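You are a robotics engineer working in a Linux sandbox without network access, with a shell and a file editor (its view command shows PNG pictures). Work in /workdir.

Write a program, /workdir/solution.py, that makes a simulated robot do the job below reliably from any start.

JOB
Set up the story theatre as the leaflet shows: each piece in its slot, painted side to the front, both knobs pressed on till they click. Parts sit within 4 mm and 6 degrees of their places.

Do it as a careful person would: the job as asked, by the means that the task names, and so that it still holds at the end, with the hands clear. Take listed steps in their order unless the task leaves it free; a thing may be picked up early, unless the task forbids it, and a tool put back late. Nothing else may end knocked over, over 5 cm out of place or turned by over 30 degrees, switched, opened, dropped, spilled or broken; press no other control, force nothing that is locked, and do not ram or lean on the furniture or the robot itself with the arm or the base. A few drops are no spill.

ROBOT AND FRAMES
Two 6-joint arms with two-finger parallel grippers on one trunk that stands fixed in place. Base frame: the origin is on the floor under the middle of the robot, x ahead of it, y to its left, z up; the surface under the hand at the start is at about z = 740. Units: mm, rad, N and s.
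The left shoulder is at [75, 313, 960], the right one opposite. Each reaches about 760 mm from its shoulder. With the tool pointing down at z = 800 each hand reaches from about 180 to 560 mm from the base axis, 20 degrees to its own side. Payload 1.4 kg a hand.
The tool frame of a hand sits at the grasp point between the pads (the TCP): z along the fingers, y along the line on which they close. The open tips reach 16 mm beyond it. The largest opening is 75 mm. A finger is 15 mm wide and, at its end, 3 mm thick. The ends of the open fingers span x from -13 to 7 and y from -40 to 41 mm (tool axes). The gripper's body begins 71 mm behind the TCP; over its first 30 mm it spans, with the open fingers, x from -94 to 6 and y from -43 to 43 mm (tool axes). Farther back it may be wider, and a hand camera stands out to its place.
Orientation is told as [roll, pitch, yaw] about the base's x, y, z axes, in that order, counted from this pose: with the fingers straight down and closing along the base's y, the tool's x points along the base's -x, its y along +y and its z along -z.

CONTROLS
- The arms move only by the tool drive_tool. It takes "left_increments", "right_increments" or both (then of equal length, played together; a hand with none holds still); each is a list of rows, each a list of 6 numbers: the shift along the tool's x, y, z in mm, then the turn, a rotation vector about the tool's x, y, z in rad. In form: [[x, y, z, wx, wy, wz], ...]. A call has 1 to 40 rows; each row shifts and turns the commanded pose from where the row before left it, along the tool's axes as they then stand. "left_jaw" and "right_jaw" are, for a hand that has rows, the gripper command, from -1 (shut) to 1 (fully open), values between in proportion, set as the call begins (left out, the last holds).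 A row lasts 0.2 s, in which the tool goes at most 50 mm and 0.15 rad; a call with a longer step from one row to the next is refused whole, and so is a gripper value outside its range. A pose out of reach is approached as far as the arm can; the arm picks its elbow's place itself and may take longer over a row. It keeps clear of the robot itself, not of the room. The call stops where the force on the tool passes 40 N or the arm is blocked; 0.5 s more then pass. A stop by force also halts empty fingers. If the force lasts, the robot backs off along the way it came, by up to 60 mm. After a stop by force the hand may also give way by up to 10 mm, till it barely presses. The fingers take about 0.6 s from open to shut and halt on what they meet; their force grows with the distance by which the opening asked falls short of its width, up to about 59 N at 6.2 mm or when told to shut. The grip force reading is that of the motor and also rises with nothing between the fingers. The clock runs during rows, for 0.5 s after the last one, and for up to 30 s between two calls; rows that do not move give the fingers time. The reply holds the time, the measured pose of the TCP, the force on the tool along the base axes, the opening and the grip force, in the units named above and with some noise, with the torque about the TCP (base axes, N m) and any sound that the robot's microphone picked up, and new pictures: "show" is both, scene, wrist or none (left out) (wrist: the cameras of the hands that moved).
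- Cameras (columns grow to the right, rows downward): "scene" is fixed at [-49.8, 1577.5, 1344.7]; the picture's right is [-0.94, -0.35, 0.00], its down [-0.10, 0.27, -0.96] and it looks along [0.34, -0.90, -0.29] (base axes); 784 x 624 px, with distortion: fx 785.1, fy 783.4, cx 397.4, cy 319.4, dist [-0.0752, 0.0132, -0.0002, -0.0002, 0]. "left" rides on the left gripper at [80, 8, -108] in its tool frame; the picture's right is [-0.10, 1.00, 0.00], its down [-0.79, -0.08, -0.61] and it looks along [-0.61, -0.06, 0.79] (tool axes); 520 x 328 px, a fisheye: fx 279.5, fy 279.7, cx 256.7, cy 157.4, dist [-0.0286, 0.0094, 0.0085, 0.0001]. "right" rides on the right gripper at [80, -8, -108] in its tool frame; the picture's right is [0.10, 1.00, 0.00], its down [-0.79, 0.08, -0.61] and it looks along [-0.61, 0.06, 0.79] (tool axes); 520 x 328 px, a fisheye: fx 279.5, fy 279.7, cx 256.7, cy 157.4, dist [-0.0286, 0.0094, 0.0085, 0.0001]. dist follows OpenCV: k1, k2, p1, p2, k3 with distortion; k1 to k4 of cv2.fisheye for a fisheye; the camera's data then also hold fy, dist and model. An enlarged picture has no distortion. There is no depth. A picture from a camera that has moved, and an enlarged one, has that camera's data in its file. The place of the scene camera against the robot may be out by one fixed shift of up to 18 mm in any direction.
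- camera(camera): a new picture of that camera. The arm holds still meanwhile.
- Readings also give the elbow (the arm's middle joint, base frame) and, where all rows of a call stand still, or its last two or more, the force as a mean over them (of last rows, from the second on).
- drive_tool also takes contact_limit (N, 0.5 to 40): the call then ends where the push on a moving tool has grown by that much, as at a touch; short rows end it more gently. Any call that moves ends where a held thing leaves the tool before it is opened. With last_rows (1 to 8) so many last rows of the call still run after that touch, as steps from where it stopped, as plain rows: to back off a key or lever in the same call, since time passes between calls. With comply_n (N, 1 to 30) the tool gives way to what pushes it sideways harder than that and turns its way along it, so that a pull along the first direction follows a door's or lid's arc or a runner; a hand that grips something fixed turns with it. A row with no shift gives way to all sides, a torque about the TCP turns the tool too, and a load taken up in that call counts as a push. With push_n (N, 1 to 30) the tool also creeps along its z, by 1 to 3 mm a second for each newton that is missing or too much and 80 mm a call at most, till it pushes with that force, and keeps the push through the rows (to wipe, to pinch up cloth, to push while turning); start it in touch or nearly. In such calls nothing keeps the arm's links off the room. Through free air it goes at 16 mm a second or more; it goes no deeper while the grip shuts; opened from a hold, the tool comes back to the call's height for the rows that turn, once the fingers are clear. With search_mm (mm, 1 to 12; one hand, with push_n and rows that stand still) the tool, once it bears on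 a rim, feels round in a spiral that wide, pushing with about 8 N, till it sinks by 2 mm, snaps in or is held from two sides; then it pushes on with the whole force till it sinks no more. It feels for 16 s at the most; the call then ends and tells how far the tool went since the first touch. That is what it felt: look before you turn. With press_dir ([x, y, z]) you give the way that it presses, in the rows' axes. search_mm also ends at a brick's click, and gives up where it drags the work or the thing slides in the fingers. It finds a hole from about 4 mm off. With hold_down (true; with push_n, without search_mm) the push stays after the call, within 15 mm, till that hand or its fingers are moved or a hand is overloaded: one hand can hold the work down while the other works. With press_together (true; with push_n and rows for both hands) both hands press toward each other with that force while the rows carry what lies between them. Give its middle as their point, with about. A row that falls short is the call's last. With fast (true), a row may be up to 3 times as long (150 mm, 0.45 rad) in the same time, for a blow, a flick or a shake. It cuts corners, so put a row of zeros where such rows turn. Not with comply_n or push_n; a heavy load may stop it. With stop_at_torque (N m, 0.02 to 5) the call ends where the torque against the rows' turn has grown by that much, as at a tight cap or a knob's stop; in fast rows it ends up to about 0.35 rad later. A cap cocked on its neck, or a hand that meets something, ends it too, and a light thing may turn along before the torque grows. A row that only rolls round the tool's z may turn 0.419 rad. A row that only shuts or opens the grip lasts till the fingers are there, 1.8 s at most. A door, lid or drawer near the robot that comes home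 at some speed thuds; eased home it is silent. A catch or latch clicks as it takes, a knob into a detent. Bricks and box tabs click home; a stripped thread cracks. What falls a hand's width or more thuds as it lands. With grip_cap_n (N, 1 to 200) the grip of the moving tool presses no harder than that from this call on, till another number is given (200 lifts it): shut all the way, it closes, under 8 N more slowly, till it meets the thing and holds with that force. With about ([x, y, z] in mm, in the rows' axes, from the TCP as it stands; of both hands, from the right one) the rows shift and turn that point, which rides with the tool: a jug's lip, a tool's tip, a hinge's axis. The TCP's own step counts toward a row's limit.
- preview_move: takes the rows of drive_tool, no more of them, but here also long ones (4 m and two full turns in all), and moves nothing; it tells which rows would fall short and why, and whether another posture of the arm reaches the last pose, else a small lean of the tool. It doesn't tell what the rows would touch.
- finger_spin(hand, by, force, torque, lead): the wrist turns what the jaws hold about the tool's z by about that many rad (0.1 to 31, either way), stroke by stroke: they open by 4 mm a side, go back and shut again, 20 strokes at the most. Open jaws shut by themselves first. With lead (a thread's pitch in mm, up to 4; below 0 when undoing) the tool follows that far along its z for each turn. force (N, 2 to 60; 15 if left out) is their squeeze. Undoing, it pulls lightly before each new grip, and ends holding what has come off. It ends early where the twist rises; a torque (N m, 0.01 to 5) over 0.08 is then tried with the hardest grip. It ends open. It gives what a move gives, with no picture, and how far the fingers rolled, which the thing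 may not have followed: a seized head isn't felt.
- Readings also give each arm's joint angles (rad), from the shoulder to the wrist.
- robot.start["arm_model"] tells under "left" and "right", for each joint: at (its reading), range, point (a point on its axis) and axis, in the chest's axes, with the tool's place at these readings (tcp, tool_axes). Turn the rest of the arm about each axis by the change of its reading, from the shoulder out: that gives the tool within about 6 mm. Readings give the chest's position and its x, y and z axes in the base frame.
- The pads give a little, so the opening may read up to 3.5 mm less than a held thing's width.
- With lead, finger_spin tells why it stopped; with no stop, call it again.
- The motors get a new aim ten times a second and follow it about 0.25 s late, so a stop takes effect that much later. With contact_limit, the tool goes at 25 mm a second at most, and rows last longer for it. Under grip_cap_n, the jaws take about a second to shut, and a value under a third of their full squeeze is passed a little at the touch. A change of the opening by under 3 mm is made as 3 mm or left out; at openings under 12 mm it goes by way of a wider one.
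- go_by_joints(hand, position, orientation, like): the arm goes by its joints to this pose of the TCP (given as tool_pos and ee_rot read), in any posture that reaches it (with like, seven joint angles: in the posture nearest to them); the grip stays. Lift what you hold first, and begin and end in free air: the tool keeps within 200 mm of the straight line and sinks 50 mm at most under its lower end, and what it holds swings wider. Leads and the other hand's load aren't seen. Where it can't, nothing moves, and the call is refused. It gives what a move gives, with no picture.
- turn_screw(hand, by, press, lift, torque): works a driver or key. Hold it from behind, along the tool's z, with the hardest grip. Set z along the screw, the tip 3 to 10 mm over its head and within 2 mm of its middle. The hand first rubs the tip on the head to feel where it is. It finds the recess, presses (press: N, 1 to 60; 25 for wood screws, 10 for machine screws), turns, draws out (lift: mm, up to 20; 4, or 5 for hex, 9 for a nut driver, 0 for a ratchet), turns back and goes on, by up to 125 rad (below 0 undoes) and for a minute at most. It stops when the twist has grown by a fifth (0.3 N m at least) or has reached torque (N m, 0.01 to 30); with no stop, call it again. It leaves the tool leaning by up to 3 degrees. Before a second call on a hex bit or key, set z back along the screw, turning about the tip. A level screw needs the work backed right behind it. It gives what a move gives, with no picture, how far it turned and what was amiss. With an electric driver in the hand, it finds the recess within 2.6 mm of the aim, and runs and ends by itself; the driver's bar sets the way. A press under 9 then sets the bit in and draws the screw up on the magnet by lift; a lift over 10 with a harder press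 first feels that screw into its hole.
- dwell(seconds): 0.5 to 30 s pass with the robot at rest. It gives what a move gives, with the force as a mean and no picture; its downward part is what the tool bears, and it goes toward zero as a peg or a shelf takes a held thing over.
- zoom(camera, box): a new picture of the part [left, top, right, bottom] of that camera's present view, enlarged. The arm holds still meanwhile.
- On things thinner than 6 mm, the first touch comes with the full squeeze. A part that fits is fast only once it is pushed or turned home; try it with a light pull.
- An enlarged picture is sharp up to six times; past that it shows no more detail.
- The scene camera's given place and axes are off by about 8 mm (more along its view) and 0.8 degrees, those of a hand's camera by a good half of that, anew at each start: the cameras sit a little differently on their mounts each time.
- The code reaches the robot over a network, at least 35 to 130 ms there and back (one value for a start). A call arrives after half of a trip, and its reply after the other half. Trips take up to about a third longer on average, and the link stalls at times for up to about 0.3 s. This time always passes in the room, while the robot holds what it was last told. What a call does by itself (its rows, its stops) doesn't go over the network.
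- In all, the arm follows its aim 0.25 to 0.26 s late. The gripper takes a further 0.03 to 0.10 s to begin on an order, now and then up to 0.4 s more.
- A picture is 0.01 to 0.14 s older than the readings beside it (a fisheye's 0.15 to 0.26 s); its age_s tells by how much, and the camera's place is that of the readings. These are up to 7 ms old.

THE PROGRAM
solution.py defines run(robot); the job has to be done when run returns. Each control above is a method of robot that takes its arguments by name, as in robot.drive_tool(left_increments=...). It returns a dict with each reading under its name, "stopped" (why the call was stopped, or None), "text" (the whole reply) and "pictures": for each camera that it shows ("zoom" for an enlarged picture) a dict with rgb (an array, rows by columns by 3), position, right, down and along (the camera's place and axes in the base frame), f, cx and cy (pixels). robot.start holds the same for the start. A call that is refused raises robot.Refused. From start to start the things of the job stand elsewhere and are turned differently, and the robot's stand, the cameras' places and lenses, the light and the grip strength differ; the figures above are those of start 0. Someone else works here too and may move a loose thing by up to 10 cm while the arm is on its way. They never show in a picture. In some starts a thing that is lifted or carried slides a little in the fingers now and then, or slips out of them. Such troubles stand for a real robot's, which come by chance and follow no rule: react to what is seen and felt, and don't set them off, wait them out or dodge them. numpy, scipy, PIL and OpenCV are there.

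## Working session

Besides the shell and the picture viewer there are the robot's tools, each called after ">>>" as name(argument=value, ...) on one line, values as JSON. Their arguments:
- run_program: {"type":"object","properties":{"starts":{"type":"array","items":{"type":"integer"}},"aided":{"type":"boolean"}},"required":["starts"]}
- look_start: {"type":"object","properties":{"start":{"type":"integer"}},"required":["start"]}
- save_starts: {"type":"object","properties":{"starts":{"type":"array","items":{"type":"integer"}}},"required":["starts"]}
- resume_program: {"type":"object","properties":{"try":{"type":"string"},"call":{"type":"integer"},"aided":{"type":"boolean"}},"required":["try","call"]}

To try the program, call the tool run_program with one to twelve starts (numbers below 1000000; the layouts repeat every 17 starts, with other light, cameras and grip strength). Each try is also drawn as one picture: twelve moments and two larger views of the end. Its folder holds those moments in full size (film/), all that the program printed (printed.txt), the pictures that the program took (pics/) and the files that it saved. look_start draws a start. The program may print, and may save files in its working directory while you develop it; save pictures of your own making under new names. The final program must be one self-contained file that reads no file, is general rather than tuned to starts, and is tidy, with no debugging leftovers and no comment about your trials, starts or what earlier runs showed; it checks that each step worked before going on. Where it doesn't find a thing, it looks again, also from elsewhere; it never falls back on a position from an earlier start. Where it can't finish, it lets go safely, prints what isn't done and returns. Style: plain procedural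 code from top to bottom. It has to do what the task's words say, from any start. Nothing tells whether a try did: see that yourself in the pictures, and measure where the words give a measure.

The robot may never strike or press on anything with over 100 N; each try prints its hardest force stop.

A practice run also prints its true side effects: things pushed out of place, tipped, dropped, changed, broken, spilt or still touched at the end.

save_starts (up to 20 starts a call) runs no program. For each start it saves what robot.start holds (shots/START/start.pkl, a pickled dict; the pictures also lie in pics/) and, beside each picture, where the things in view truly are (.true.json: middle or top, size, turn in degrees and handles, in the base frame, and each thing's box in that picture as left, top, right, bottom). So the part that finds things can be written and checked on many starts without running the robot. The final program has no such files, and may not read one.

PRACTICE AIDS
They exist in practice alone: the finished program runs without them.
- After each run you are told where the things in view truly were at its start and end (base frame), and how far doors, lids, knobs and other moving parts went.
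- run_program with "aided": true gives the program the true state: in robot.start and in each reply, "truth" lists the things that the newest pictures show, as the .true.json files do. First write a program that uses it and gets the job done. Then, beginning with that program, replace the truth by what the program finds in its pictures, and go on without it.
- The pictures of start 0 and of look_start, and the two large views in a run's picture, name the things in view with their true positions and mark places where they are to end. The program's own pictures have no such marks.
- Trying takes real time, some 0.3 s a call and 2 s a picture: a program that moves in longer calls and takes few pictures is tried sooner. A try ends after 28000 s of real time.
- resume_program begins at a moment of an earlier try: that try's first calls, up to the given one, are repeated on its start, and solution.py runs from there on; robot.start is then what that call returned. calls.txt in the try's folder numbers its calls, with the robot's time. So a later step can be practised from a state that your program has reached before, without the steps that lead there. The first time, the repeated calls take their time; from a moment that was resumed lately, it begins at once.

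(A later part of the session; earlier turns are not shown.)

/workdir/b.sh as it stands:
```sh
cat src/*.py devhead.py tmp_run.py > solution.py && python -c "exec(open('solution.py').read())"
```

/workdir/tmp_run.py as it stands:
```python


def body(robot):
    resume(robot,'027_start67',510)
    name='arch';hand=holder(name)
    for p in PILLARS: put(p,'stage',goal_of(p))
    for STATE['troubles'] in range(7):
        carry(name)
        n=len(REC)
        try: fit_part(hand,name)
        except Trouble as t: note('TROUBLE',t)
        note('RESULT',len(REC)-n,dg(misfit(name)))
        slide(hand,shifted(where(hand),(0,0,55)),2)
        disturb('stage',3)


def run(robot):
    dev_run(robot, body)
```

```bash
cd /workdir && cat src/a_geo.py src/b_models.py
```

```text
import itertools
import math

import cv2
import numpy as np
from scipy.optimize import least_squares
from scipy.sparse.csgraph import dijkstra
from scipy.spatial import KDTree
from scipy.spatial.transform import Rotation
from scipy.stats import theilslopes

# ---------------------------------------------------------------- poses (4 x 4, mm)

DEG = np.pi / 180


def pose(x=0.0, y=0.0, z=0.0, rx=0.0, ry=0.0, rz=0.0):
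    """A shift, and turns about the fixed x, y, z axes in that order."""
    a, b, c, d, e, f = math.cos(rx), math.sin(rx), math.cos(ry), math.sin(ry), math.cos(rz), math.sin(rz)
    return np.array([[e * c, e * d * b - f * a, e * d * a + f * b, x],
                     [f * c, f * d * b + e * a, f * d * a - e * b, y],
                     [-d, c * b, c * a, z],
                     [0, 0, 0, 1.0]])


def twist(v):
    """The pose of a shift v[:3] and a rotation vector v[3:]."""
    T = np.eye(4)
    T[:3, :3] = cv2.Rodrigues(np.array(v[3:], float))[0]
    T[:3, 3] = v[:3]
    return T


def untwist(T):
    return np.r_[T[:3, 3], Rotation.from_matrix(T[:3, :3]).as_rotvec()]


def inv(T):
    out = np.eye(4)
    out[:3, :3] = T[:3, :3].T
    out[:3, 3] = -T[:3, :3].T @ T[:3, 3]
    return out


def adjoint(T):
    """Turns a small twist of the frame T into one of the frame that T is given in."""
    R = T[:3, :3]
    return np.block([[R, np.cross(T[:3, 3], R.T).T], [np.zeros((3, 3)), R]])


def apply(T, points):
    return np.asarray(points, float) @ T[:3, :3].T + T[:3, 3]


def yaw_of(T):
    return np.arctan2(T[1, 0], T[0, 0])


def wrap(a):
    return (a + np.pi) % (2 * np.pi) - np.pi


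def norm(v):
    return np.linalg.norm(v, axis=-1)


def gap_between(A, B):
    """Distance and angle between two poses."""
    d = untwist(inv(A) @ B)
    return norm(d[:3]), norm(d[3:])


def shifted(T, by):
    """T moved along the base axes."""
    out = T.copy()
    out[:3, 3] += by
    return out


def blend(A, B, share):
    return A @ twist(untwist(inv(A) @ B) * share)


STATE = {}


# ---------------------------------------------------------------- shapes of the kit

UPRIGHT = pose(rx=90 * DEG)  # a prism whose outline is drawn in x and z


def rectangle(width, depth, x=0.0, y=0.0):
    return np.array([(-1, -1), (1, -1), (1, 1), (-1, 1)]) * (width / 2, depth / 2) + (x, y)


def box(x0, x1, z0, z1):
    return rectangle(x1 - x0, z1 - z0, (x0 + x1) / 2, (z0 + z1) / 2)


def oval(x, y, a, b=None, sides=24):
    t = np.linspace(0, 2 * np.pi, sides, endpoint=False)
    return np.c_[x + a * np.cos(t), y + (b or a) * np.sin(t)]


def inside(polygon, xy):
    a, b = polygon, np.roll(polygon, -1, 0)
    x, y = xy[:, :1], xy[:, 1:]
    crosses = (a[:, 1] > y) != (b[:, 1] > y)
    at = a[:, 0] + (y - a[:, 1]) * (b[:, 0] - a[:, 0]) / (b[:, 1] - a[:, 1] + 1e-12)
    return (crosses & (x < at)).sum(1) % 2 == 1


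def prism(polygon, low, high, T=np.eye(4)):
    polygon = np.array(polygon, float)
    if cv2.contourArea(polygon.astype(np.float32), True) < 0:
        polygon = polygon[::-1]
    corners = np.array([[*polygon.min(0), low], [*polygon.max(0), high]])
    return dict(polygon=polygon, span=(low, high), T=T, middle=corners.mean(0), half=(corners[1] - corners[0]) / 2)


def block(x0, x1, y0, y1, z0, z1):
    return prism(box(x0, x1, y0, y1), z0, z1)


def edge_samples(a, b, n1, n2, sharp=True, light=(0, 0, 0), pitch=2.0):
    """Rows of (point, direction, both faces' normals, way to the lighter side, sharpness) along a line."""
    a, b = np.array(a, float), np.array(b, float)
    count = max(1, round(norm(b - a) / pitch))
    return [np.r_[a + (b - a) * (i + 0.5) / count, (b - a) / norm(b - a), n1, n2, light, sharp]
            for i in range(count)]


def outward(polygon):
    e = np.roll(polygon, -1, 0) - polygon
    return np.c_[e[:, 1], -e[:, 0], np.zeros(len(e))] / norm(e)[:, None]


def moved_samples(rows, T):
    rows = np.array(rows)
    rows[:, :15] = (rows[:, :15].reshape(-1, 5, 3) @ T[:3, :3].T).reshape(-1, 15)
    rows[:, :3] += T[:3, 3]
    return rows


def prism_samples(solid, pitch=2.0, bottom=True):
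    polygon, (low, high) = solid['polygon'], solid['span']
    normals, rows = outward(polygon), []
    for i, (a, b) in enumerate(zip(polygon, np.roll(polygon, -1, 0))):
        rows += edge_samples([*a, high], [*b, high], (0, 0, 1), normals[i], pitch=pitch)
        if bottom:
            rows += edge_samples([*a, low], [*b, low], (0, 0, -1), normals[i], pitch=pitch)
        rows += edge_samples([*a, low], [*a, high], normals[i - 1], normals[i],
                             normals[i - 1] @ normals[i] < 0.65, pitch=pitch)
    return list(moved_samples(rows, solid['T']))


def rim_samples(polygon, z, pitch=2.0, dark_inside=False):
    """A hole's rim or a painted line in an upward face."""
    rows = []
    for a, b, n in zip(polygon, np.roll(polygon, -1, 0), outward(polygon)):
        rows += edge_samples([*a, z], [*b, z], (0, 0, 1), (0, 0, 1), light=0.1 * n * dark_inside, pitch=pitch)
    return rows


def surface_points(solid, pitch):
    polygon, (low, high) = solid['polygon'], solid['span']
    rim = np.concatenate([np.linspace(a, b, int(norm(b - a) / pitch) + 1, endpoint=False)
                          for a, b in zip(polygon, np.roll(polygon, -1, 0))])
    grid = np.array(list(itertools.product(*(np.arange(a + 1, b, 1.5 * pitch)
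                                             for a, b in zip(polygon.min(0), polygon.max(0))))))
    layers = [(rim, z) for z in np.linspace(low, high, int((high - low) / pitch) + 2)]
    layers += [(grid[inside(polygon, grid)], z) for z in (low, high)]
    return apply(solid['T'], np.concatenate([np.c_[xy, np.full(len(xy), z)] for xy, z in layers]))


def make_model(solids, rows=(), pitch=12):
    """Solids to hide and to avoid, edges to seek in pictures, and points of the surface."""
    points = np.concatenate([surface_points(solid, pitch) for solid in solids])
    keep = np.unique(np.round(points / (0.4 * pitch)), axis=0, return_index=True)[1]
    return dict(solids=solids, edges=np.array(rows).reshape(-1, 16), points=points[keep],
                low=points.min(0), high=points.max(0))


def flat_model(outlines, paint, tab, pitch=1.5):
    """A piece of 8 mm ply: its origin is on top of the tab's middle, its painted side faces -y."""
    solids = [prism(o, -4, 4, UPRIGHT) for o in outlines + [box(-tab / 2, tab / 2, -TAB, 0)]]
    rows = []
    for solid in solids:
        own = np.array(prism_samples(solid, pitch))
        beside = (own[:, :3] + 0.15 * (own[:, 6:9] + own[:, 9:12]))[:, ::2]
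        covered = np.any([inside(other['polygon'], beside) for other in solids if other is not solid], 0)
        rows += list(own[~covered])
    for patch in paint:
        rows += list(moved_samples(rim_samples(np.array(patch, float), 4, pitch), UPRIGHT))
    return make_model(solids, rows)


def curtain_model(side):
    outline = np.array([(-12, 0), (12, 0), (4, 41), (19, 80), (26, 120), (-12, 120)]) * (side, 1)
    return flat_model([outline], [box(-12, 4.3, 38, 44) * (side, 1)], 18, 2)


def backdrop_model():
    corner = oval(0, 0, 12)[:7] + (98, 113)
    outline = np.r_[[(-110, 0), (110, 0)], corner, corner[::-1] * (-1, 1)]
    return flat_model([outline], [oval(51.5, 98, 13), oval(7.5, 88, 14, 5)], 160, 4)


def stage_model():
    slab = prism(rectangle(280, 156), -22, 0)
    rows = prism_samples(slab, 4, bottom=False)
    for x, y, length, _, _ in SLOTS.values():
        rows += rim_samples(rectangle(length + 0.4, 8.4, x, y), 0, 1.5, True)
    for x in (-122, 122):
        rows += rim_samples(rectangle(14.4, 14.4, x, -56), 0, 1.5, True)
    return make_model([slab], rows, 20)


def board_model():
    slab = prism(rectangle(260, 300), -16, 0)
    rows = prism_samples(slab, 4, bottom=False)
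    for _, _, length, x, y in SLOTS.values():
        rows += rim_samples(rectangle(length + 0.4, 8.4, x, y), 0, 2.5, True)
    return make_model([slab], rows, 20)


def tray_model():
    walls = [prism(rectangle(*size), 0, 6) for size in ((5, 310, -132.5), (5, 310, 132.5), (270, 5, 0, -152.5), (270, 5, 0, 152.5))]
    holder = prism(rectangle(120, 40, 35, 70), 0, 14)
    rows = prism_samples(holder, 2)
    for rim in (rectangle(270, 310), rectangle(260, 300)[::-1]):
        for a, b, n in zip(rim, np.roll(rim, -1, 0), outward(rim)):
            rows += edge_samples([*a, 6], [*b, 6], (0, 0, 1), n, False, 0.1 * n, 3)
            rows += edge_samples([*a, 0.1], [*b, 0.1], n, n, True, 0.1 * n, 3)
    pegs = [prism(oval(x, -70, 3.5, sides=8), 0, 7) for x in (-5, 75)]
    return make_model(walls + pegs + [holder, block(-135, 135, -155, 155, -6, 0)], rows, 30)


def pillar_model():
    square = rectangle(22, 22)
    body, tab, peg = prism(square, 0, SHOULDER), prism(rectangle(14, 14), -TAB, 0), prism(oval(0, 0, 4), SHOULDER, PEG_TOP)
    rows = prism_samples(body, 2.3) + prism_samples(tab, 1.3) + prism_samples(peg, 1.3, False)
    for z in (9, 13, SHOULDER - 13, SHOULDER - 9):
        for a, b, n in zip(square, np.roll(square, -1, 0), outward(square)):
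            rows += edge_samples([*a, z], [*b, z], n, n)
    return make_model([body, tab, peg], rows)


def arch_model():
    bar = prism(rectangle(270, 22), 0, 16)
    crest = prism(oval(0, 16, 85, 24, 32)[:17], -6, 6, UPRIGHT)
    rows = prism_samples(bar, 3) + [row for row in prism_samples(crest, 3) if row[2] > 16.1]
    for x in (-122, 122):
        rows += rim_samples(oval(x, 0, 4.5, sides=16), 16, 2, True)
    t = np.arange(10) * np.pi / 5
    star = np.c_[-np.sin(t), np.cos(t)] * np.tile([[1], [0.42]], (5, 1))
    for x, z, size, turn in [(*s, turn) for s in ((0, 26.5, 9), (-26, 24.5, 6), (26, 24.5, 6)) for turn in (0, np.pi)]:
        rows += list(moved_samples(rim_samples(star * size + (x, z), 6), pose(rz=turn) @ UPRIGHT))
    return make_model([bar, crest], rows)


def knob_model():
    profile = np.array([(0, 0), (8.6, 0), (10.3, 2.5), (10.3, 12.3), (8.4, 17.8), (3, 22), (0, 22)])
    normals, rows, half = outward(profile), [], np.pi / 24
    for t in np.arange(24) * 2 * half:
        for i in range(1, len(profile) - 1):
            (r, z), (r_up, z_up) = profile[i:i + 2]
            below, above = [np.array([n[0], 0, n[1]]) for n in normals[i - 1:i + 1]]
            left, right = pose(rz=t - half)[:3, :3], pose(rz=t + half)[:3, :3]
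            mid = pose(rz=t)[:3, :3]
            rows += edge_samples(left @ (r, 0, z), right @ (r, 0, z), mid @ below, mid @ above, False, pitch=1.3)
            if r_up:
                rows += edge_samples(mid @ (r, 0, z), mid @ (r_up, 0, z_up), left @ above, right @ above, False, pitch=1.1)
    return make_model([prism(oval(0, 0, 8.5, sides=12), 0.5, 16)], rows)


TAB, SHOULDER, PEG_TOP = 12, 125, 150
# x and y on the stage, tab's length, x and y on the scenery board; in the leaflet's order
SLOTS = {'hare': (47, -16, 20, 75, -115), 'duck': (0, -16, 20, 0, -115), 'sheep': (-47, -16, 20, -75, -115),
         'barn': (66, 22, 30, 85, -45), 'gate': (-2, 22, 30, 0, -45), 'tree': (-68, 22, 30, -85, -45),
         'backdrop': (0, 60, 160, 0, 115),
         'left curtain': (-96, -56, 18, -57, 35), 'right curtain': (96, -56, 18, 57, 35)}
FOOT = box(-17, 17, 0, 5)
MODELS = {
    'stage': stage_model(), 'board': board_model(), 'tray': tray_model(), 'arch': arch_model(),
    'hare': flat_model([FOOT, oval(3, 15, 12), oval(-7, 27, 8, 6), oval(-4, 38, 3, 9), oval(15.5, 10, 3.5, 4)],
                       [oval(-4, 39, 1.4, 6, 12), oval(-9, 28, 1.1, sides=6)], 20, 1),
    'duck': flat_model([FOOT, oval(-1, 13, 13, 9), oval(7, 25, 7), [(13, 22.4), (20, 24.7), (13, 27.5)]],
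                       [oval(-3, 14, 7, 4), oval(8.6, 27, 1.1, sides=6)], 20, 1),
    'sheep': flat_model([FOOT, box(-9, 10, 4, 14), oval(1, 21, 15, 11), oval(-14.6, 28, 6, 5.5)],
                        [box(-9, -4, 5, 11), box(5, 10, 5, 11)], 20, 1),
    'barn': flat_model([[(-28, 0), (28, 0), (28, 48), (0, 76), (-28, 48)]],
                       [box(-14, 14, 0, 32), oval(0, 49, 6)], 30),
    'gate': flat_model([box(-22, -16, 0, 48), box(16, 22, 0, 48), box(-22, 22, 0, 40)], [box(-16, 16, 0, 6.7)], 30),
    'tree': flat_model([box(-19, 19, 0, 5), box(-6, 6, 4, 45), oval(0, 68.3, 28, 26.7)],
                       [oval(x, z, 3, sides=10) for x, z in ((-4, 82), (-17, 77), (13, 74), (-15, 62), (4, 56), (18, 59))],
                       30),
    'backdrop': backdrop_model(), 'left curtain': curtain_model(1), 'right curtain': curtain_model(-1),
}
PILLARS, KNOBS = ('left pillar', 'right pillar'), ('left knob', 'right knob')
LOOSE = {'arch': 'blue', **dict.fromkeys(KNOBS, 'yellow')}  # parts that may stand anywhere, and their colours
HOMES = {**{name: ('board', pose(*slot[3:])) for name, slot in SLOTS.items()},
         **{name: ('tray', pose(x, 70, 14)) for name, x in zip(PILLARS, (-5, 75))}}
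MODELS.update(dict.fromkeys(PILLARS, pillar_model()), **dict.fromkeys(KNOBS, knob_model()))
```

```bash
cd /workdir && printf '\n\ndef run(robot):\n    dev_run(robot, main)\n' > tmp_run.py && sh b.sh; cat src/c_vision.py src/d_arm.py
```

```text
# ---------------------------------------------------------------- pictures and edge fitting

def make_view(picture):
    """A picture with its camera's pose and the colour image that edges are sought in."""
    view = dict(picture, robot=[])
    view['T'] = np.eye(4)
    view['T'][:3] = np.c_[picture['right'], picture['down'], picture['along'], picture['position']]
    view['T'] = twist(untwist(view['T']))
    view['tone'] = cv2.GaussianBlur((picture['rgb'].astype(np.float32) / 160) ** 1.6, (0, 0), 0.6)
    return view


def project(view, X):
    """Pixels of points that are given in the camera's frame."""
    k = view.get('dist')
    if view.get('model') == 'fisheye':
        r = np.hypot(X[..., 0], X[..., 1]) + 1e-9
        t = np.minimum(np.arctan2(r, X[..., 2]), 1.5)
        xy = X[..., :2] * (t * (1 + k[0] * t**2 + k[1] * t**4 + k[2] * t**6 + k[3] * t**8) / r)[..., None]
    else:
        xy = X[..., :2] / np.maximum(X[..., 2:], 1.0)
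        if k is not None:
            x, y = xy[..., 0], xy[..., 1]
            r2 = np.minimum(x * x + y * y, 1.5)
            s = 1 + k[0] * r2 + k[1] * r2**2 + k[4] * r2**3
            xy = np.stack([x * s + 2 * k[2] * x * y + k[3] * (r2 + 2 * x * x),
                           y * s + 2 * k[3] * x * y + k[2] * (r2 + 2 * y * y)], -1)
    return xy * (view['f'], view.get('fy', view['f'])) + (view['cx'], view['cy'])


def pixels(view, points):
    return project(view, apply(inv(view['T']), points))


def in_picture(view, uv, border=3):
    rows, columns = view['rgb'].shape[:2]
    return (uv[..., 0] > border) & (uv[..., 0] < columns - 1 - border) & \
        (uv[..., 1] > border) & (uv[..., 1] < rows - 1 - border)


def sample(image, uv):
    """The image's values at pixels of any shape."""
    flat = uv.reshape(-1, 2).astype(np.float32)
    count = len(flat)
    flat = np.concatenate([flat, np.zeros((256 - count % 256, 2), np.float32)]).reshape(-1, 256, 2)
    values = cv2.remap(image, flat, None, cv2.INTER_LINEAR, borderMode=cv2.BORDER_REPLICATE)
    return values.reshape(-1, *image.shape[2:])[:count].reshape(uv.shape[:-1] + image.shape[2:])


def blocked(solid, eye, points):
    """Which lines from the eye to the points pass through a prism (all in the prism's frame)."""
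    polygon = solid['polygon']
    low, high = solid['middle'] - solid['half'], solid['middle'] + solid['half']
    way = points - eye + 1e-9
    t0, t1 = (low - eye) / way, (high - eye) / way
    enter, leave = np.maximum(np.minimum(t0, t1).max(1), 0), np.minimum(np.maximum(t0, t1).min(1), 1)
    hit = enter < leave
    if hit.any():
        way = way[hit, :2]
        p, d = eye[:2] + way * (enter[hit, None] + 1e-7), way * (leave - enter)[hit, None]
        e = np.roll(polygon, -1, 0) - polygon
        w = polygon[None] - p[:, None]
        det = d[:, :1] * e[:, 1] - d[:, 1:] * e[:, 0] + 1e-12
        s = (w[..., 0] * e[:, 1] - w[..., 1] * e[:, 0]) / det
        u = (w[..., 0] * d[:, 1:] - w[..., 1] * d[:, :1]) / det
        hit[hit] = ((s > 0) & (s < 1) & (u >= 0) & (u <= 1)).any(1) | inside(polygon, p)
    return hit


def hidden(eye, points, scene):
    """Which points are covered by the scene's (model, pose) pairs."""
    out = np.zeros(len(points), bool)
    for model, T in scene:
        for solid in model['solids']:
            back = inv(T @ solid['T'])
            out |= blocked(solid, apply(back, eye), apply(back, points))
    return out


def placed(parts, T):
    return [(model, T @ local) for model, local in parts]


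def seen_edges(view, parts, T, scene, most=700):
    """Samples of a rigid group's edges that the camera sees, in the group's frame."""
    rows = np.concatenate([moved_samples(model['edges'], local) for model, local in parts])
    at, along, n1, n2, _ = rows[:, :15].reshape(-1, 5, 3).transpose(1, 0, 2)
    to_eye = apply(inv(T), view['T'][:3, 3]) - at
    to_eye /= norm(to_eye)[:, None]
    a, b = (to_eye * n1).sum(1), (to_eye * n2).sum(1)
    uv = pixels(view, apply(T, at))
    keep = np.where(rows[:, 15] > 0, np.maximum(a, b) > 0.06, (a > 0) != (b > 0))
    index = np.flatnonzero(keep & (np.abs((to_eye * along).sum(1)) < 0.97) & in_picture(view, uv))
    index = index[np.sort(np.unique(uv[index] // 2 @ (1, 1000), return_index=True)[1])]
    lifted = apply(T, (at + 0.3 * (n1 + n2) + 0.5 * to_eye)[index])
    covers = placed(parts, T) + list(scene) + placed(view['robot'], view['T'])
    index = index[~hidden(view['T'][:3, 3], lifted, covers)]
    return rows[index[np.linspace(0, len(index) - 1, min(most, len(index))).astype(int)]]


def edge_motion(view, T, rows):
    """The samples' pixels, their normals in the picture, and how the pixels move with a twist of T."""
    at = rows[:, :3]
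    uv = pixels(view, apply(T, at))
    pull = np.stack([(pixels(view, apply(T, at + 0.05 * axis)) - uv) / 0.05 for axis in np.eye(3)], 2)
    tangent = (pull * rows[:, None, 3:6]).sum(2)
    normal = tangent[:, ::-1] * (1, -1) / (norm(tangent)[:, None] + 1e-9)
    return uv, normal, np.concatenate([pull, np.cross(at[:, None], pull)], 2)


def distances_from_edges(rgb, within=True):
    """For each of eight directions, every pixel's distance from an edge of about that direction."""
    smooth = cv2.GaussianBlur(rgb, (0, 0), 1.1)
    gx, gy = cv2.Sobel(smooth, cv2.CV_32F, 1, 0), cv2.Sobel(smooth, cv2.CV_32F, 0, 1)
    angle = np.arctan2(2 * (gx * gy).sum(2), (gx * gx - gy * gy).sum(2)) / 2
    edge = (cv2.Canny(smooth, 20, 36, L2gradient=True) > 0) & within
    near = [edge & (np.abs(wrap(2 * (angle - k * np.pi / 8))) < 0.75) for k in range(8)]
    return np.array([cv2.distanceTransform(np.uint8(~m), cv2.DIST_L2, 3) for m in near]).clip(0, 1000)


def direction_of(normal):
    return np.round(np.arctan2(normal[:, 1], normal[:, 0]) * 8 / np.pi).astype(int) % 8


def rough_fit(views, parts, T, covariance, scene):
    """Try many poses within the covariance, and close in on those whose edges lie nearest to the pictures'."""
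    random = np.random.default_rng(0)
    sets = [(view, seen_edges(view, parts, T, scene, 200)) for view in views]
    sets = [(view, rows) for view, rows in sets if len(rows)]
    start, hold = T, np.linalg.inv(covariance)
    for _ in range(7 if sets else 0):
        steps = random.standard_normal((1500, 6)) @ np.linalg.cholesky(covariance).T * 1.2
        motions = [edge_motion(view, T, rows) for view, rows in sets]
        moves = [np.float32(J) @ np.float32(steps.T) for _, _, J in motions]
        size = max(move.std() for move in moves)
        if size < 0.8:
            break
        scores = []
        for (view, _), (uv, normal, _), move in zip(sets, motions, moves):
            if 'distances' not in view:
                view['distances'] = distances_from_edges(view['rgb'])
            distances, k = view['distances'], direction_of(normal)
            u = np.clip(uv[:, :1] + move[:, 0] + 0.5, 0, distances.shape[2] - 1).astype(int)
            v = np.clip(uv[:, 1:] + move[:, 1] + 0.5, 0, distances.shape[1] - 1).astype(int)
            scores.append(1 / (1 + (distances[k[:, None], v, u] / max(1.5, 0.3 * size)) ** 2))
        away = steps + untwist(inv(start) @ T)
        score = np.concatenate(scores).mean(0) - 0.002 * ((away @ hold) * away).sum(1)
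        best = steps[np.argsort(-score)[:30]]
        T, covariance = T @ twist(best[:10].mean(0)), np.cov(best.T) + 0.03 * covariance
    return T


def match_edges(view, uv, normal, side, reach):
    """For each sample the offset (pixels) of the picture's likeliest edge along the normal, and a weight."""
    offsets = np.arange(-2 * math.ceil(reach) - 4, 2 * math.ceil(reach) + 5) / 2
    line = uv[:, None] + offsets[:, None] * normal[:, None]
    tone = sum(sample(view['tone'], line + s * normal[:, None, ::-1] * (1, -1)) for s in (-1.2, 0, 1.2)) / 3
    step = tone[:, 4:] - tone[:, :-4]
    strength = 100 * norm(step) / np.sqrt(tone.mean((1, 2))[:, None] + 0.05)
    strength[(step[..., 2] * side[:, None] < -1e-6) | ~in_picture(view, line[:, 2:-2], 1)] = 0
    offsets, before, here, after = offsets[3:-3], strength[:, :-2], strength[:, 1:-1], strength[:, 2:]
    peak = (here >= before) & (here > after) & (here > 5)
    rows, best = np.arange(len(uv)), (peak * here / (here + 25) * np.exp(-(offsets / reach) ** 2)).argmax(1)
    before, here, after = before[rows, best], here[rows, best], after[rows, best]
    fine = 0.25 * (after - before) / np.maximum(2 * here - before - after, 1e-3)
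    return offsets[best] + np.clip(fine, -0.3, 0.3), peak[rows, best] * here / (here + 15)


def fit(views, parts, start, covariance, scene=(), search=None):
    """Move a rigid group of (model, pose in the group) till its edges lie on those of the pictures.

    The covariance tells how far it may be from the start, along and about its own axes.
    Gives the pose, the share of the edges that were met, and the new covariance."""
    hold, sets = np.linalg.inv(covariance), []
    T = rough_fit(views, parts, start, covariance if search is None else np.linalg.inv(hold + np.linalg.inv(search)), scene)
    for round_, reach in enumerate((4, 3, 2, 1.5, 1.5)):
        if round_ in (0, 3):
            sets = [(view, seen_edges(view, parts, T, scene)) for view in views]
            sets = [(view, rows) for view, rows in sets if len(rows)]
        if sum(len(rows) for _, rows in sets) < 15:
            return start, 0.0, covariance
        matches = []
        for view, rows in sets:
            uv, normal, J = edge_motion(view, T, rows)
            J = (J * normal[:, :, None]).sum(1)
            offset, weight = match_edges(view, uv, normal, (J[:, :3] * rows[:, 12:15]).sum(1), reach)
            matches.append((J, offset, weight, np.full(len(J), min(1, 100 / len(J)))))
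        J, offset, weight, worth = map(np.concatenate, zip(*matches))
        away, step = untwist(inv(start) @ T), np.zeros(6)
        for scale in (0.7 * reach, 0.45 * reach, 0.35 * reach, 0.35 * reach):
            w = worth * weight / (1 + ((offset - J @ step) / scale) ** 2) ** 2 / (0.5 * reach) ** 2
            H = J.T @ (J * w[:, None]) + hold
            step = np.linalg.solve(H, J.T @ (w * offset) - hold @ away)
        T = T @ twist(step)
    return T, float(np.mean((np.abs(offset - J @ step) < 1) & (weight > 0.3))), np.linalg.inv(H)


def slack(*spreads):
    """A covariance from three spreads in mm and three in degrees."""
    return np.diag((np.array(spreads) * (1, 1, 1, DEG, DEG, DEG)) ** 2)


# ---------------------------------------------------------------- the arms

SIDE = {'left': 1, 'right': -1}
OTHER = {'left': 'right', 'right': 'left'}
DOWN = pose(ry=np.pi)  # fingers straight down, closing along y
UPPER_ARM, FOREARM, FOREARM_BEND = 264.0, math.hypot(245, 60), math.atan2(245, 60)
# joints: azimuth, shoulder, elbow, wrist pitch, wrist swing, roll
LOWEST = np.array([-2.5, -1.536, 0.30, -1.536, -1.536, -2.059])
HIGHEST = np.array([2.5, 2.059, 3.054, 1.536, 1.536, 2.059])


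def link_poses(hand, q):
    """Shoulder, elbow, wrist pitch joint, wrist centre and tool."""
    shoulder = pose(60, 300 * SIDE[hand], 960, rz=q[0]) @ pose(20, ry=q[1])
    elbow = shoulder @ pose(z=UPPER_ARM, ry=q[2] - np.pi / 2)
    pitch = elbow @ pose(245, 0, 60, ry=q[3] - np.pi / 2)
    wrist = pitch @ pose(z=-74, rx=q[4])
    return shoulder, elbow, pitch, wrist, wrist @ pose(rz=q[5]) @ pose(-44, 0, -166.3, ry=np.pi)


def forward(hand, q):
    return link_poses(hand, q)[-1]


def inverse(hand, T):
    """The joints for a tool pose, and how far inside the arm's limits that is (rad, below 0: outside)."""
    wrist = apply(T, (-44, 0, -166.3)) - (60, 300 * SIDE[hand], 960)
    azimuth = math.atan2(wrist[1], wrist[0])
    own = pose(rz=-azimuth) @ T
    pitch, swing = math.atan2(-own[2, 2], own[0, 2]), math.asin(np.clip(own[1, 2], -1, 1))
    pitch = wrap(pitch - np.pi / 2) + np.pi / 2
    roll = yaw_of(pose(rx=swing, ry=pitch - np.pi / 2).T @ own @ DOWN)
    out, up = math.hypot(wrist[0], wrist[1]) - 20 - 74 * math.cos(pitch), wrist[2] + 74 * math.sin(pitch)
    span = math.hypot(out, up)
    bend = math.acos(np.clip((span**2 - UPPER_ARM**2 - FOREARM**2) / (2 * UPPER_ARM * FOREARM), -1, 1))
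    shoulder = math.atan2(out, up) - math.atan2(FOREARM * math.sin(bend), UPPER_ARM + FOREARM * math.cos(bend))
    elbow = bend + np.pi / 2 - FOREARM_BEND
    q = np.array([azimuth, shoulder, elbow, pitch + np.pi / 2 - shoulder - elbow, swing, roll])
    return q, min((q - LOWEST).min(), (HIGHEST - q).min(), (UPPER_ARM + FOREARM - span) / 100)


def finger_model(side):
    """One finger, its inner face at y = 0; its edges are the outline that the hand's own camera sees."""
    solids = [prism(outline, *sorted((-side * inner, -side * outer)), UPRIGHT) for outline, inner, outer in (
        ([(7, 16), (-7, 16), (-25, -4), (7, -4)], 0, 6.5), ([(7, -4), (-25, -4), (-47, -30), (7, -30)], 1, 16),
        ([(7, -30), (-47, -30), (-94, -70), (7, -70)], 2, 28))]
    line = np.array([(6.5, 24.1, -50), (6.5, 15.7, -30), (6.5, 7.3, -9), (6.5, 5.2, 4), (6.5, 2.9, 16), (6.5, 0, 16),
                     (-7.2, 0, 15.8), (-43.7, 1.85, -27)]) * (1, side, 1)
    rows = [row for a, b in zip(line, line[1:]) for row in edge_samples(a, b, (5, 0, -3), (5, 0, -3), pitch=1.5)]
    return make_model(solids, rows, 10)


FINGERS = {side: finger_model(side) for side in (1, -1)}
SKIN = np.concatenate([surface_points(solid, 3) for solid in FINGERS[1]['solids'][:2]])
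PALM = make_model([block(-94, 8, -46, 46, -101, -62), block(-78, -10, -34, 34, -200, -101)], pitch=22)
CAMERA = make_model([block(64, 98, -24, 24, -128, -92), block(-10, 64, -14, 14, -135, -105)], pitch=18)
LINKS = [make_model([block(*sizes)], pitch=45) for sizes in (
    (-45, 45, -45, 45, -40, 300), (-40, 285, -40, 40, -40, 100), (-40, 80, -40, 40, -110, 40))]


def finger_parts(T, gap):
    return [(FINGERS[side], T @ pose(y=side * gap / 2)) for side in (1, -1)]


def finger_skin(T, gap):
    """Close-set points on the front halves of both fingers."""
    return apply(T, np.concatenate([(SKIN + (0, gap / 2, 0)) * (1, side, 1) for side in (1, -1)]))


def arm_parts(hand, q, gap):
    """The arm as (model, pose) pairs, the camera first."""
    *links, _, T = link_poses(hand, q)
    return [(CAMERA, T), (PALM, T)] + finger_parts(T, gap) + list(zip(LINKS, links))


def read_gap(hand):
    return STATE['reply'][hand + '_finger_gap']


def read_tool(hand):
    reply = STATE['reply']
    return pose(*reply[hand + '_tool_pos'], *reply[hand + '_ee_rot']) @ DOWN


def read_joints(hand):
    a, s = STATE['reply'][hand + '_joint angles'], SIDE[hand]
    return np.array([-s * a[0], a[1], a[3], a[4], s * (a[5] - np.pi / 2), s * a[6]])
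```

```bash
cd /workdir && cat src/e_belief.py src/f_motion.py
```

```text
# ---------------------------------------------------------------- what is believed about the arms and the things

class Trouble(Exception):
    """A step did not work: what went wrong, and then any carriers that have to be sought again."""


CARRIERS = {'stage': 762, 'board': 756, 'tray': 746}  # the heights of their frames
PLAY = 0.25 * DEG  # the part of a joint's error that changes with the posture
UNKNOWNS = {**{(hand, kind): spread for hand in SIDE for kind, spread in (
    ('joints', [2.5 * DEG] * 6), ('play', [PLAY] * 6), ('camera', [4] * 3 + [0.3 * DEG] * 3))},
    **{name: [30, 30, 0.1] for name in CARRIERS}}
AT = {key: slice(end - len(spread), end)
      for (key, spread), end in zip(UNKNOWNS.items(), np.cumsum([len(s) for s in UNKNOWNS.values()]))}


def start_belief(robot):
    """A Kalman filter over the unknowns; 'on' holds what each other thing rides on, and its pose there."""
    spreads = np.concatenate(list(UNKNOWNS.values()))
    STATE.update(robot=robot, reply=robot.start, x=np.zeros(len(spreads)), P=np.diag(spreads**2), on={}, found=set(),
                 lost={}, fallen=set(), clicked=set(), width={}, heard='', troubles=0)
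    STATE['lens'] = {hand: make_view(robot.start['pictures'][hand]) for hand in SIDE}
    for hand, lens in STATE['lens'].items():
        lens['seat'] = inv(read_tool(hand)) @ lens['T']


def call(control, **arguments):
    """Use a control that moves or waits; the more an arm has moved, the less is known of its play."""
    before = {hand: read_joints(hand) for hand in SIDE}
    STATE['reply'] = getattr(STATE['robot'], control)(**arguments)
    STATE['heard'] += str(STATE['reply'].get('heard', ''))
    for hand in SIDE:
        at, kept = AT[hand, 'play'], math.exp(-np.abs(read_joints(hand) - before[hand]).sum() / 1.5 - 0.002)
        STATE['x'][at] *= kept
        STATE['P'][at] *= kept
        STATE['P'][:, at] *= kept
        STATE['P'][at, at] += np.eye(6) * PLAY**2 * (1 - kept**2)
    for hand in SIDE:
        for name in riders(hand):
            if read_gap(hand) < STATE['width'][hand] - 5:
                STATE['width'][hand] = read_gap(hand) + 1
                if read_gap(hand) < 4:
                    lose(name)
                raise Trouble(f'the {name} has slipped')
    return STATE['reply']


def lose(name):
    """Forget where a part is, but for where it was last."""
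    STATE['lost'][name] = where(name)
    del STATE['on'][name]


def disturb(name, mm):
    """A carrier may have been moved by about so much."""
    STATE['P'][AT[name], AT[name]] += np.diag([mm, mm, min(mm / 150, 0.1)]) ** 2


def joint_errors(hand, x=None):
    x = STATE['x'] if x is None else x
    return x[AT[hand, 'joints']] + x[AT[hand, 'play']]


def correction(hand, q, x=None):
    """What turns a pose that is read at these joints into the true one."""
    return forward(hand, q + joint_errors(hand, x)) @ inv(forward(hand, q))


def true_joints(hand):
    return read_joints(hand) + joint_errors(hand)


def camera_pose(view, x=None):
    x = STATE['x'] if x is None else x
    return correction(view['hand'], view['joints'], x) @ view['read'] @ twist(x[AT[view['hand'], 'camera']])


def where(name, x=None):
    """The believed pose of a hand's tool or of a thing."""
    x = STATE['x'] if x is None else x
    if name == 'table':
        return np.eye(4)
    if name in SIDE:
        return correction(name, read_joints(name), x) @ read_tool(name)
    if name in CARRIERS:
        return pose(*x[AT[name]][:2], CARRIERS[name], rz=x[AT[name]][2])
    parent, local = STATE['on'][name]
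    return where(parent, x) @ local


def put(name, parent, T):
    STATE['on'][name] = (parent, inv(where(parent)) @ T)


def riders(parent):
    return [name for name, (other, _) in STATE['on'].items() if other == parent]


def holder(name):
    """The hand that holds a part, if any."""
    return next((hand for hand in SIDE if name in riders(hand)), None)


def group(name, without=()):
    """A thing and what rides on it, as (model, pose in the thing's frame)."""
    own = [] if name in SIDE else [(MODELS[name], np.eye(4))]
    return own + [(MODELS[other], STATE['on'][other][1]) for other in riders(name) if other not in without]


def things(without=()):
    names = sorted(STATE['found']) + list(STATE['on'])
    return [(MODELS[name], where(name)) for name in names if name not in without]


def robot_parts(hand):
    return arm_parts(hand, true_joints(hand), read_gap(hand))


def hand_view(hand, picture):
    view = make_view(picture)
    return refresh(dict(view, hand=hand, read=view['T'], joints=read_joints(hand)))


def refresh(view):
    """Bring the view's camera pose, and the robot's parts that may hide things in it, up to date."""
    view['T'] = camera_pose(view)
    view['robot'] = placed(robot_parts(view['hand'])[1:4] + robot_parts(OTHER[view['hand']]), inv(view['T']))
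    return view


def look(hand, points=None):
    """A picture from a hand's camera; with points, an enlarged one round them."""
    if points is None:
        return hand_view(hand, STATE['robot'].camera(camera=hand)['pictures'][hand])
    lens = STATE['lens'][hand]
    uv = pixels(dict(lens, T=where(hand) @ lens['seat'] @ twist(STATE['x'][AT[hand, 'camera']])), points)
    half = np.clip(np.ptp(uv, axis=0).max() / 2 + 10, 60, 150)
    middle = np.clip((uv.min(0) + uv.max(0)) / 2, half, np.array(lens['rgb'].shape[1::-1]) - half)
    window = [int(v) for v in np.r_[middle - half, middle + half]]
    return hand_view(hand, STATE['robot'].zoom(camera=hand, box=window)['pictures']['zoom'])


def trial_fit(view, name, parts, scene, x, P, search=None):
    """Fit a carrier or the fingers in a view; gives the share of edges met and the filter's state after that."""
    def relative(state):
        return inv(camera_pose(view, state)) @ where(name, state)

    seen = relative(x)
    J = np.stack([untwist(inv(seen) @ relative(x + step)) / 1e-5 for step in np.eye(len(x)) * 1e-5], 1)
    before = J @ P @ J.T + slack(0.05, 0.05, 0.05, 0.01, 0.01, 0.01)
    view['T'] = camera_pose(view, x)
    T, share, after = fit([view], parts, view['T'] @ seen, before, scene, search)
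    gain = P @ J.T @ np.linalg.inv(before)
    for _ in range(3):
        x = x + gain @ untwist(inv(relative(x)) @ inv(view['T']) @ T)
    return share, x, P - gain @ (before - after) @ gain.T


def sight(view, name, without=(), above=-100):
    """Improve the belief from a carrier's edges above this height; tells whether it was seen about where it should be."""
    fixed = [other for other in riders(name) if other not in (*without, *STATE['fallen']) and
             (name == 'stage' or other not in LOOSE)]
    parts = [(dict(model, edges=model['edges'][model['edges'][:, 2] + T[2, 3] > above]), T)
             for model, T in group(name, set(riders(name)) - set(fixed))]
    scene = things([name] + fixed)
    share, x, P = trial_fit(view, name, parts, scene, STATE['x'], STATE['P'])
    for at, spread in ((AT[view['hand'], 'play'], [3 * PLAY] * 6), (AT[name], [10, 10, 3 * DEG])):
        if 0 < share < 0.72:
            wider = STATE['P'].copy()
            wider[at, at] += np.diag(spread) ** 2
            other = trial_fit(view, name, parts, scene, STATE['x'], wider)
            note('wider', view, name, len(spread), share, other[0], (other[1] - x)[AT[name]])
            if other[0] > max(share + 0.08, 0.62):
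                share, x, P = other
    note('sight', view, name, share)
    if share > 0.5:
        STATE.update(x=x, P=P)
    refresh(view)
    return share > 0.5


def sight_fingers(view):
    """The open fingers tell how the camera sits on the hand."""
    hand = view['hand']
    dark = np.repeat(np.clip(view['rgb'].max(2), 70, 120)[..., None], 3, 2)
    outline = make_view(dict(view, rgb=dark))
    share, x, P = trial_fit(outline, hand, [(dict(m, solids=[]), T) for m, T in finger_parts(np.eye(4), read_gap(hand))],
                            [], STATE['x'], STATE['P'])
    note('fingers', view, hand, share)
    if share > 0.6:
        STATE.update(x=x, P=P)
    refresh(view)
    return share > 0.6


def spread_about_middle(name, *spreads):
    about = adjoint(pose(*(MODELS[name]['low'] + MODELS[name]['high']) / 2))
    return about @ slack(*spreads) @ about.T


def sight_thing(views, name, covariance, least=0.5):
    """Improve the pose of a piece from these views; tells whether it was seen about where it should be."""
    T, share, after = fit([refresh(view) for view in views], group(name), where(name), covariance, things([name]))
    note('thing', name, share, de(where(name), T))
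    if share > least:
        put(name, STATE['on'][name][0], T)
    return share > least


# ---------------------------------------------------------------- moving

TABLE = 740
LEVERS = np.array([500, 450, 350, 280, 220, 130])  # about how far the hand sweeps for a rad of each joint
ROOM = make_model([block(150, 1000, -900, 900, 700, TABLE), block(-150, 135, -420, 420, 800, 895),
                   block(-150, 10, -80, 80, 895, 1700), block(700, 900, -900, 900, TABLE, 1100),
                   block(0, 125, 240, 360, 895, 1100), block(0, 125, -360, -240, 895, 1100)], pitch=500)


def boxes_of(parts):
    """The solids' bounding boxes, stacked for clearance()."""
    solids = [(inv(T @ solid['T'] @ pose(*solid['middle'])), solid['half']) for model, T in parts
              for solid in model['solids']]
    return np.float32([T[:3] for T, _ in solids]), np.float32([half for _, half in solids])


def points_of(parts):
    return np.concatenate([apply(T, model['points']) for model, T in parts])


def clearance(points, boxes):
    """The least distance of the points from the boxes; below 0 where they reach into one."""
    frames, halves = boxes
    beyond = np.abs(frames[:, :, :3] @ np.float32(points.T) + frames[:, :, 3:]) - halves[:, :, None]
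    deepest = beyond.max(1)
    return deepest.min() if deepest.min() < 0 else np.sqrt((np.maximum(beyond, 0) ** 2).sum(1).min())


def obstacles(hand, without=()):
    return boxes_of(things(riders(hand) + list(without)) + robot_parts(OTHER[hand]) + [(ROOM, np.eye(4))])


def arm_points(hand, q, gap=None, load=()):
    """Surface points of the arm beyond the elbow, and of what it holds."""
    parts = arm_parts(hand, q, read_gap(hand) if gap is None else gap)
    return points_of(parts[:4] + parts[5:] + [(model, parts[0][1] @ local) for model, local in load])


def posture(hand, T):
    """The true joints for a true tool pose, and how far inside the limits that is."""
    q, margin = inverse(hand, T)
    read = q - joint_errors(hand)
    return q, min(margin, (read - LOWEST).min(), (HIGHEST - read).min())


def to_read(hand, T):
    """What the arm reads when its tool is truly at T."""
    return inv(correction(hand, inverse(hand, T)[0] - joint_errors(hand))) @ T


def drive(hand, path, rest=4, jaw=None, **options):
    """Go through these poses (as the arm reads them) and stand still for some rows."""
    poses = [read_tool(hand)] + list(path)
    rows = [untwist(inv(a) @ b).tolist() for a, b in zip(poses, poses[1:])] + [[0.0] * 6] * rest
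    if jaw is not None:
        options[hand + '_jaw'] = float(np.clip(jaw / 37.5 - 1, -1, 1))
    for first in range(0, len(rows), 40):
        reply = call('drive_tool', **{hand + '_increments': rows[first:first + 40]}, **options)
        if reply['stopped']:
            break
    return reply


def line_to(hand, T, step):
    """Poses, as the arm reads them, along the straight way to the true pose T."""
    start, end = read_tool(hand), to_read(hand, T)
    distance, angle = gap_between(start, end)
    count = int(max(distance, angle * 300) / step) + 1
    return [blend(start, end, i / count) for i in range(1, count + 1)]


def slide(hand, T, step=12, **options):
    return drive(hand, line_to(hand, T, step), **options)


def settle(hand, T, within=1.0, tries=4):
    """Take up what the soft joints have left of a move."""
    for _ in range(tries):
        distance, angle = gap_between(where(hand), T)
        if max(distance, angle * 100) < within:
            break
        slide(hand, T)


def set_jaw(hand, opening, **options):
    return drive(hand, [], 4, opening, **options)


def shortest_way(start, goal, scatter, room_at, margin):
    """Postures to the goal among scattered ones, with this much room on the way; None if none are found.

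    Near a cramped start or goal less room will do."""
    ends = [(end, 0.8 * min(room_at(end), 25) - 0.5) for end in (start, goal)]

    def free(point):
        return room_at(point) > min([margin] + [room + margin / 180 * norm((point - end) * LEVERS) for end, room in ends])

    def passable(a, b):
        count = int(norm((b - a) * LEVERS) / 15) + 2
        return all(free(a + (b - a) * (i + 0.5) / count) for i in np.random.default_rng(0).permutation(count))

    nodes, checked = [start, goal], {}
    for effort in range(5):
        nodes += [point for point in scatter(effort) if free(point)] if effort else []
        cost = norm((np.array(nodes)[:, None] - nodes) * LEVERS) + 60
        for _ in range(150):
            for pair in (pair for pair, good in checked.items() if not good):
                cost[pair] = cost[pair[::-1]] = np.inf
            before, chain = dijkstra(cost, indices=1, return_predecessors=True)[1], [0]
            while chain[-1] != 1 and before[chain[-1]] >= 0:
                chain.append(before[chain[-1]])
            if chain[-1] != 1:
                break
            for pair in zip(chain, chain[1:]):
                if pair not in checked:
                    checked[pair] = passable(nodes[pair[0]], nodes[pair[1]])
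                if not checked[pair]:
                    break
            else:
                return [nodes[i] for i in chain[1:]]
    return None


def route(hand, goal):
    """Joint waypoints that keep the arm and its load clear of everything, if it can be even when the load slides down."""
    start, boxes, random = true_joints(hand), obstacles(hand), np.random.default_rng(0)

    def scatter(effort):
        lifted = [posture(hand, shifted(T, random.normal(0, 0.15 * effort * up, 3) + up * way))[0]
                  for T in (forward(hand, start), forward(hand, goal)) for way in (np.eye(3)[2], -T[:3, 2])
                  for up in range(20, 200, 15)]
        between = start + (goal - start) * random.uniform(-0.1, 1.1, (100, 1)) - (0, 0.2, 0, 0, 0, 0)
        postures = lifted + list(between + random.normal(0, 0.1 * effort, (100, 6)))
        return [q for q in postures if (q - LOWEST).min() > 0.08 and (HIGHEST - q).min() > 0.08 and
                np.allclose(inverse(hand, forward(hand, q))[0], q, atol=0.01)]

    def way_with(load, margin):
        return shortest_way(start, goal, scatter, lambda q: clearance(arm_points(hand, q, load=load), boxes), margin)

    slid = [(model, shifted(local, -20 * where(hand)[2, :3])) for model, local in group(hand)]
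    return way_with(group(hand) + slid, 18) or way_with(group(hand), 5)


def park(hand):
    travel(hand, pose(270, 400 * SIDE[hand], 1010) @ DOWN, 30)


def make_room(hand, poses, room=25):
    """Park the other arm if it is empty and in the way of this one at any of these tool poses."""
    other = boxes_of(robot_parts(OTHER[hand]))
    if not riders(OTHER[hand]) and min(
            clearance(arm_points(hand, posture(hand, T)[0], load=group(hand)), other) for T in poses) < room:
        park(OTHER[hand])


def travel(hand, T, within=3.0, jaw=None):
    """Bring the tool to a true pose through free air."""
    goal, margin = posture(hand, T)
    way = route(hand, goal) if margin > 0 else None
    if way is None:
        raise Trouble(f'the {hand} hand has no clear way')
    for q in way:
        a, b = read_joints(hand), q - joint_errors(hand)
        fine = [forward(hand, a + (b - a) * share) for share in np.linspace(0, 1, 21)]
        count = int(max(max(d / 28, turn / 0.09) for d, turn in map(gap_between, fine, fine[1:])) * 20) + 1
        reply = drive(hand, [forward(hand, a + (b - a) * i / count) for i in range(1, count + 1)], jaw=jaw)
        if reply['stopped']:
            raise Trouble(f'the {hand} arm was stopped on its way', *sorted(STATE['found']))
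        settle(hand, forward(hand, q), within if q is way[-1] else 10, 2)


def press(hand, force, moves=(), rest=4, **options):
    """Push straight down with this force, while the tool goes through poses given in its present frame."""
    down = (where(hand)[:3, :3].T @ (0, 0, -1)).tolist()
    return drive(hand, [read_tool(hand) @ T for T in moves], rest, push_n=force, press_dir=down, **options)
```

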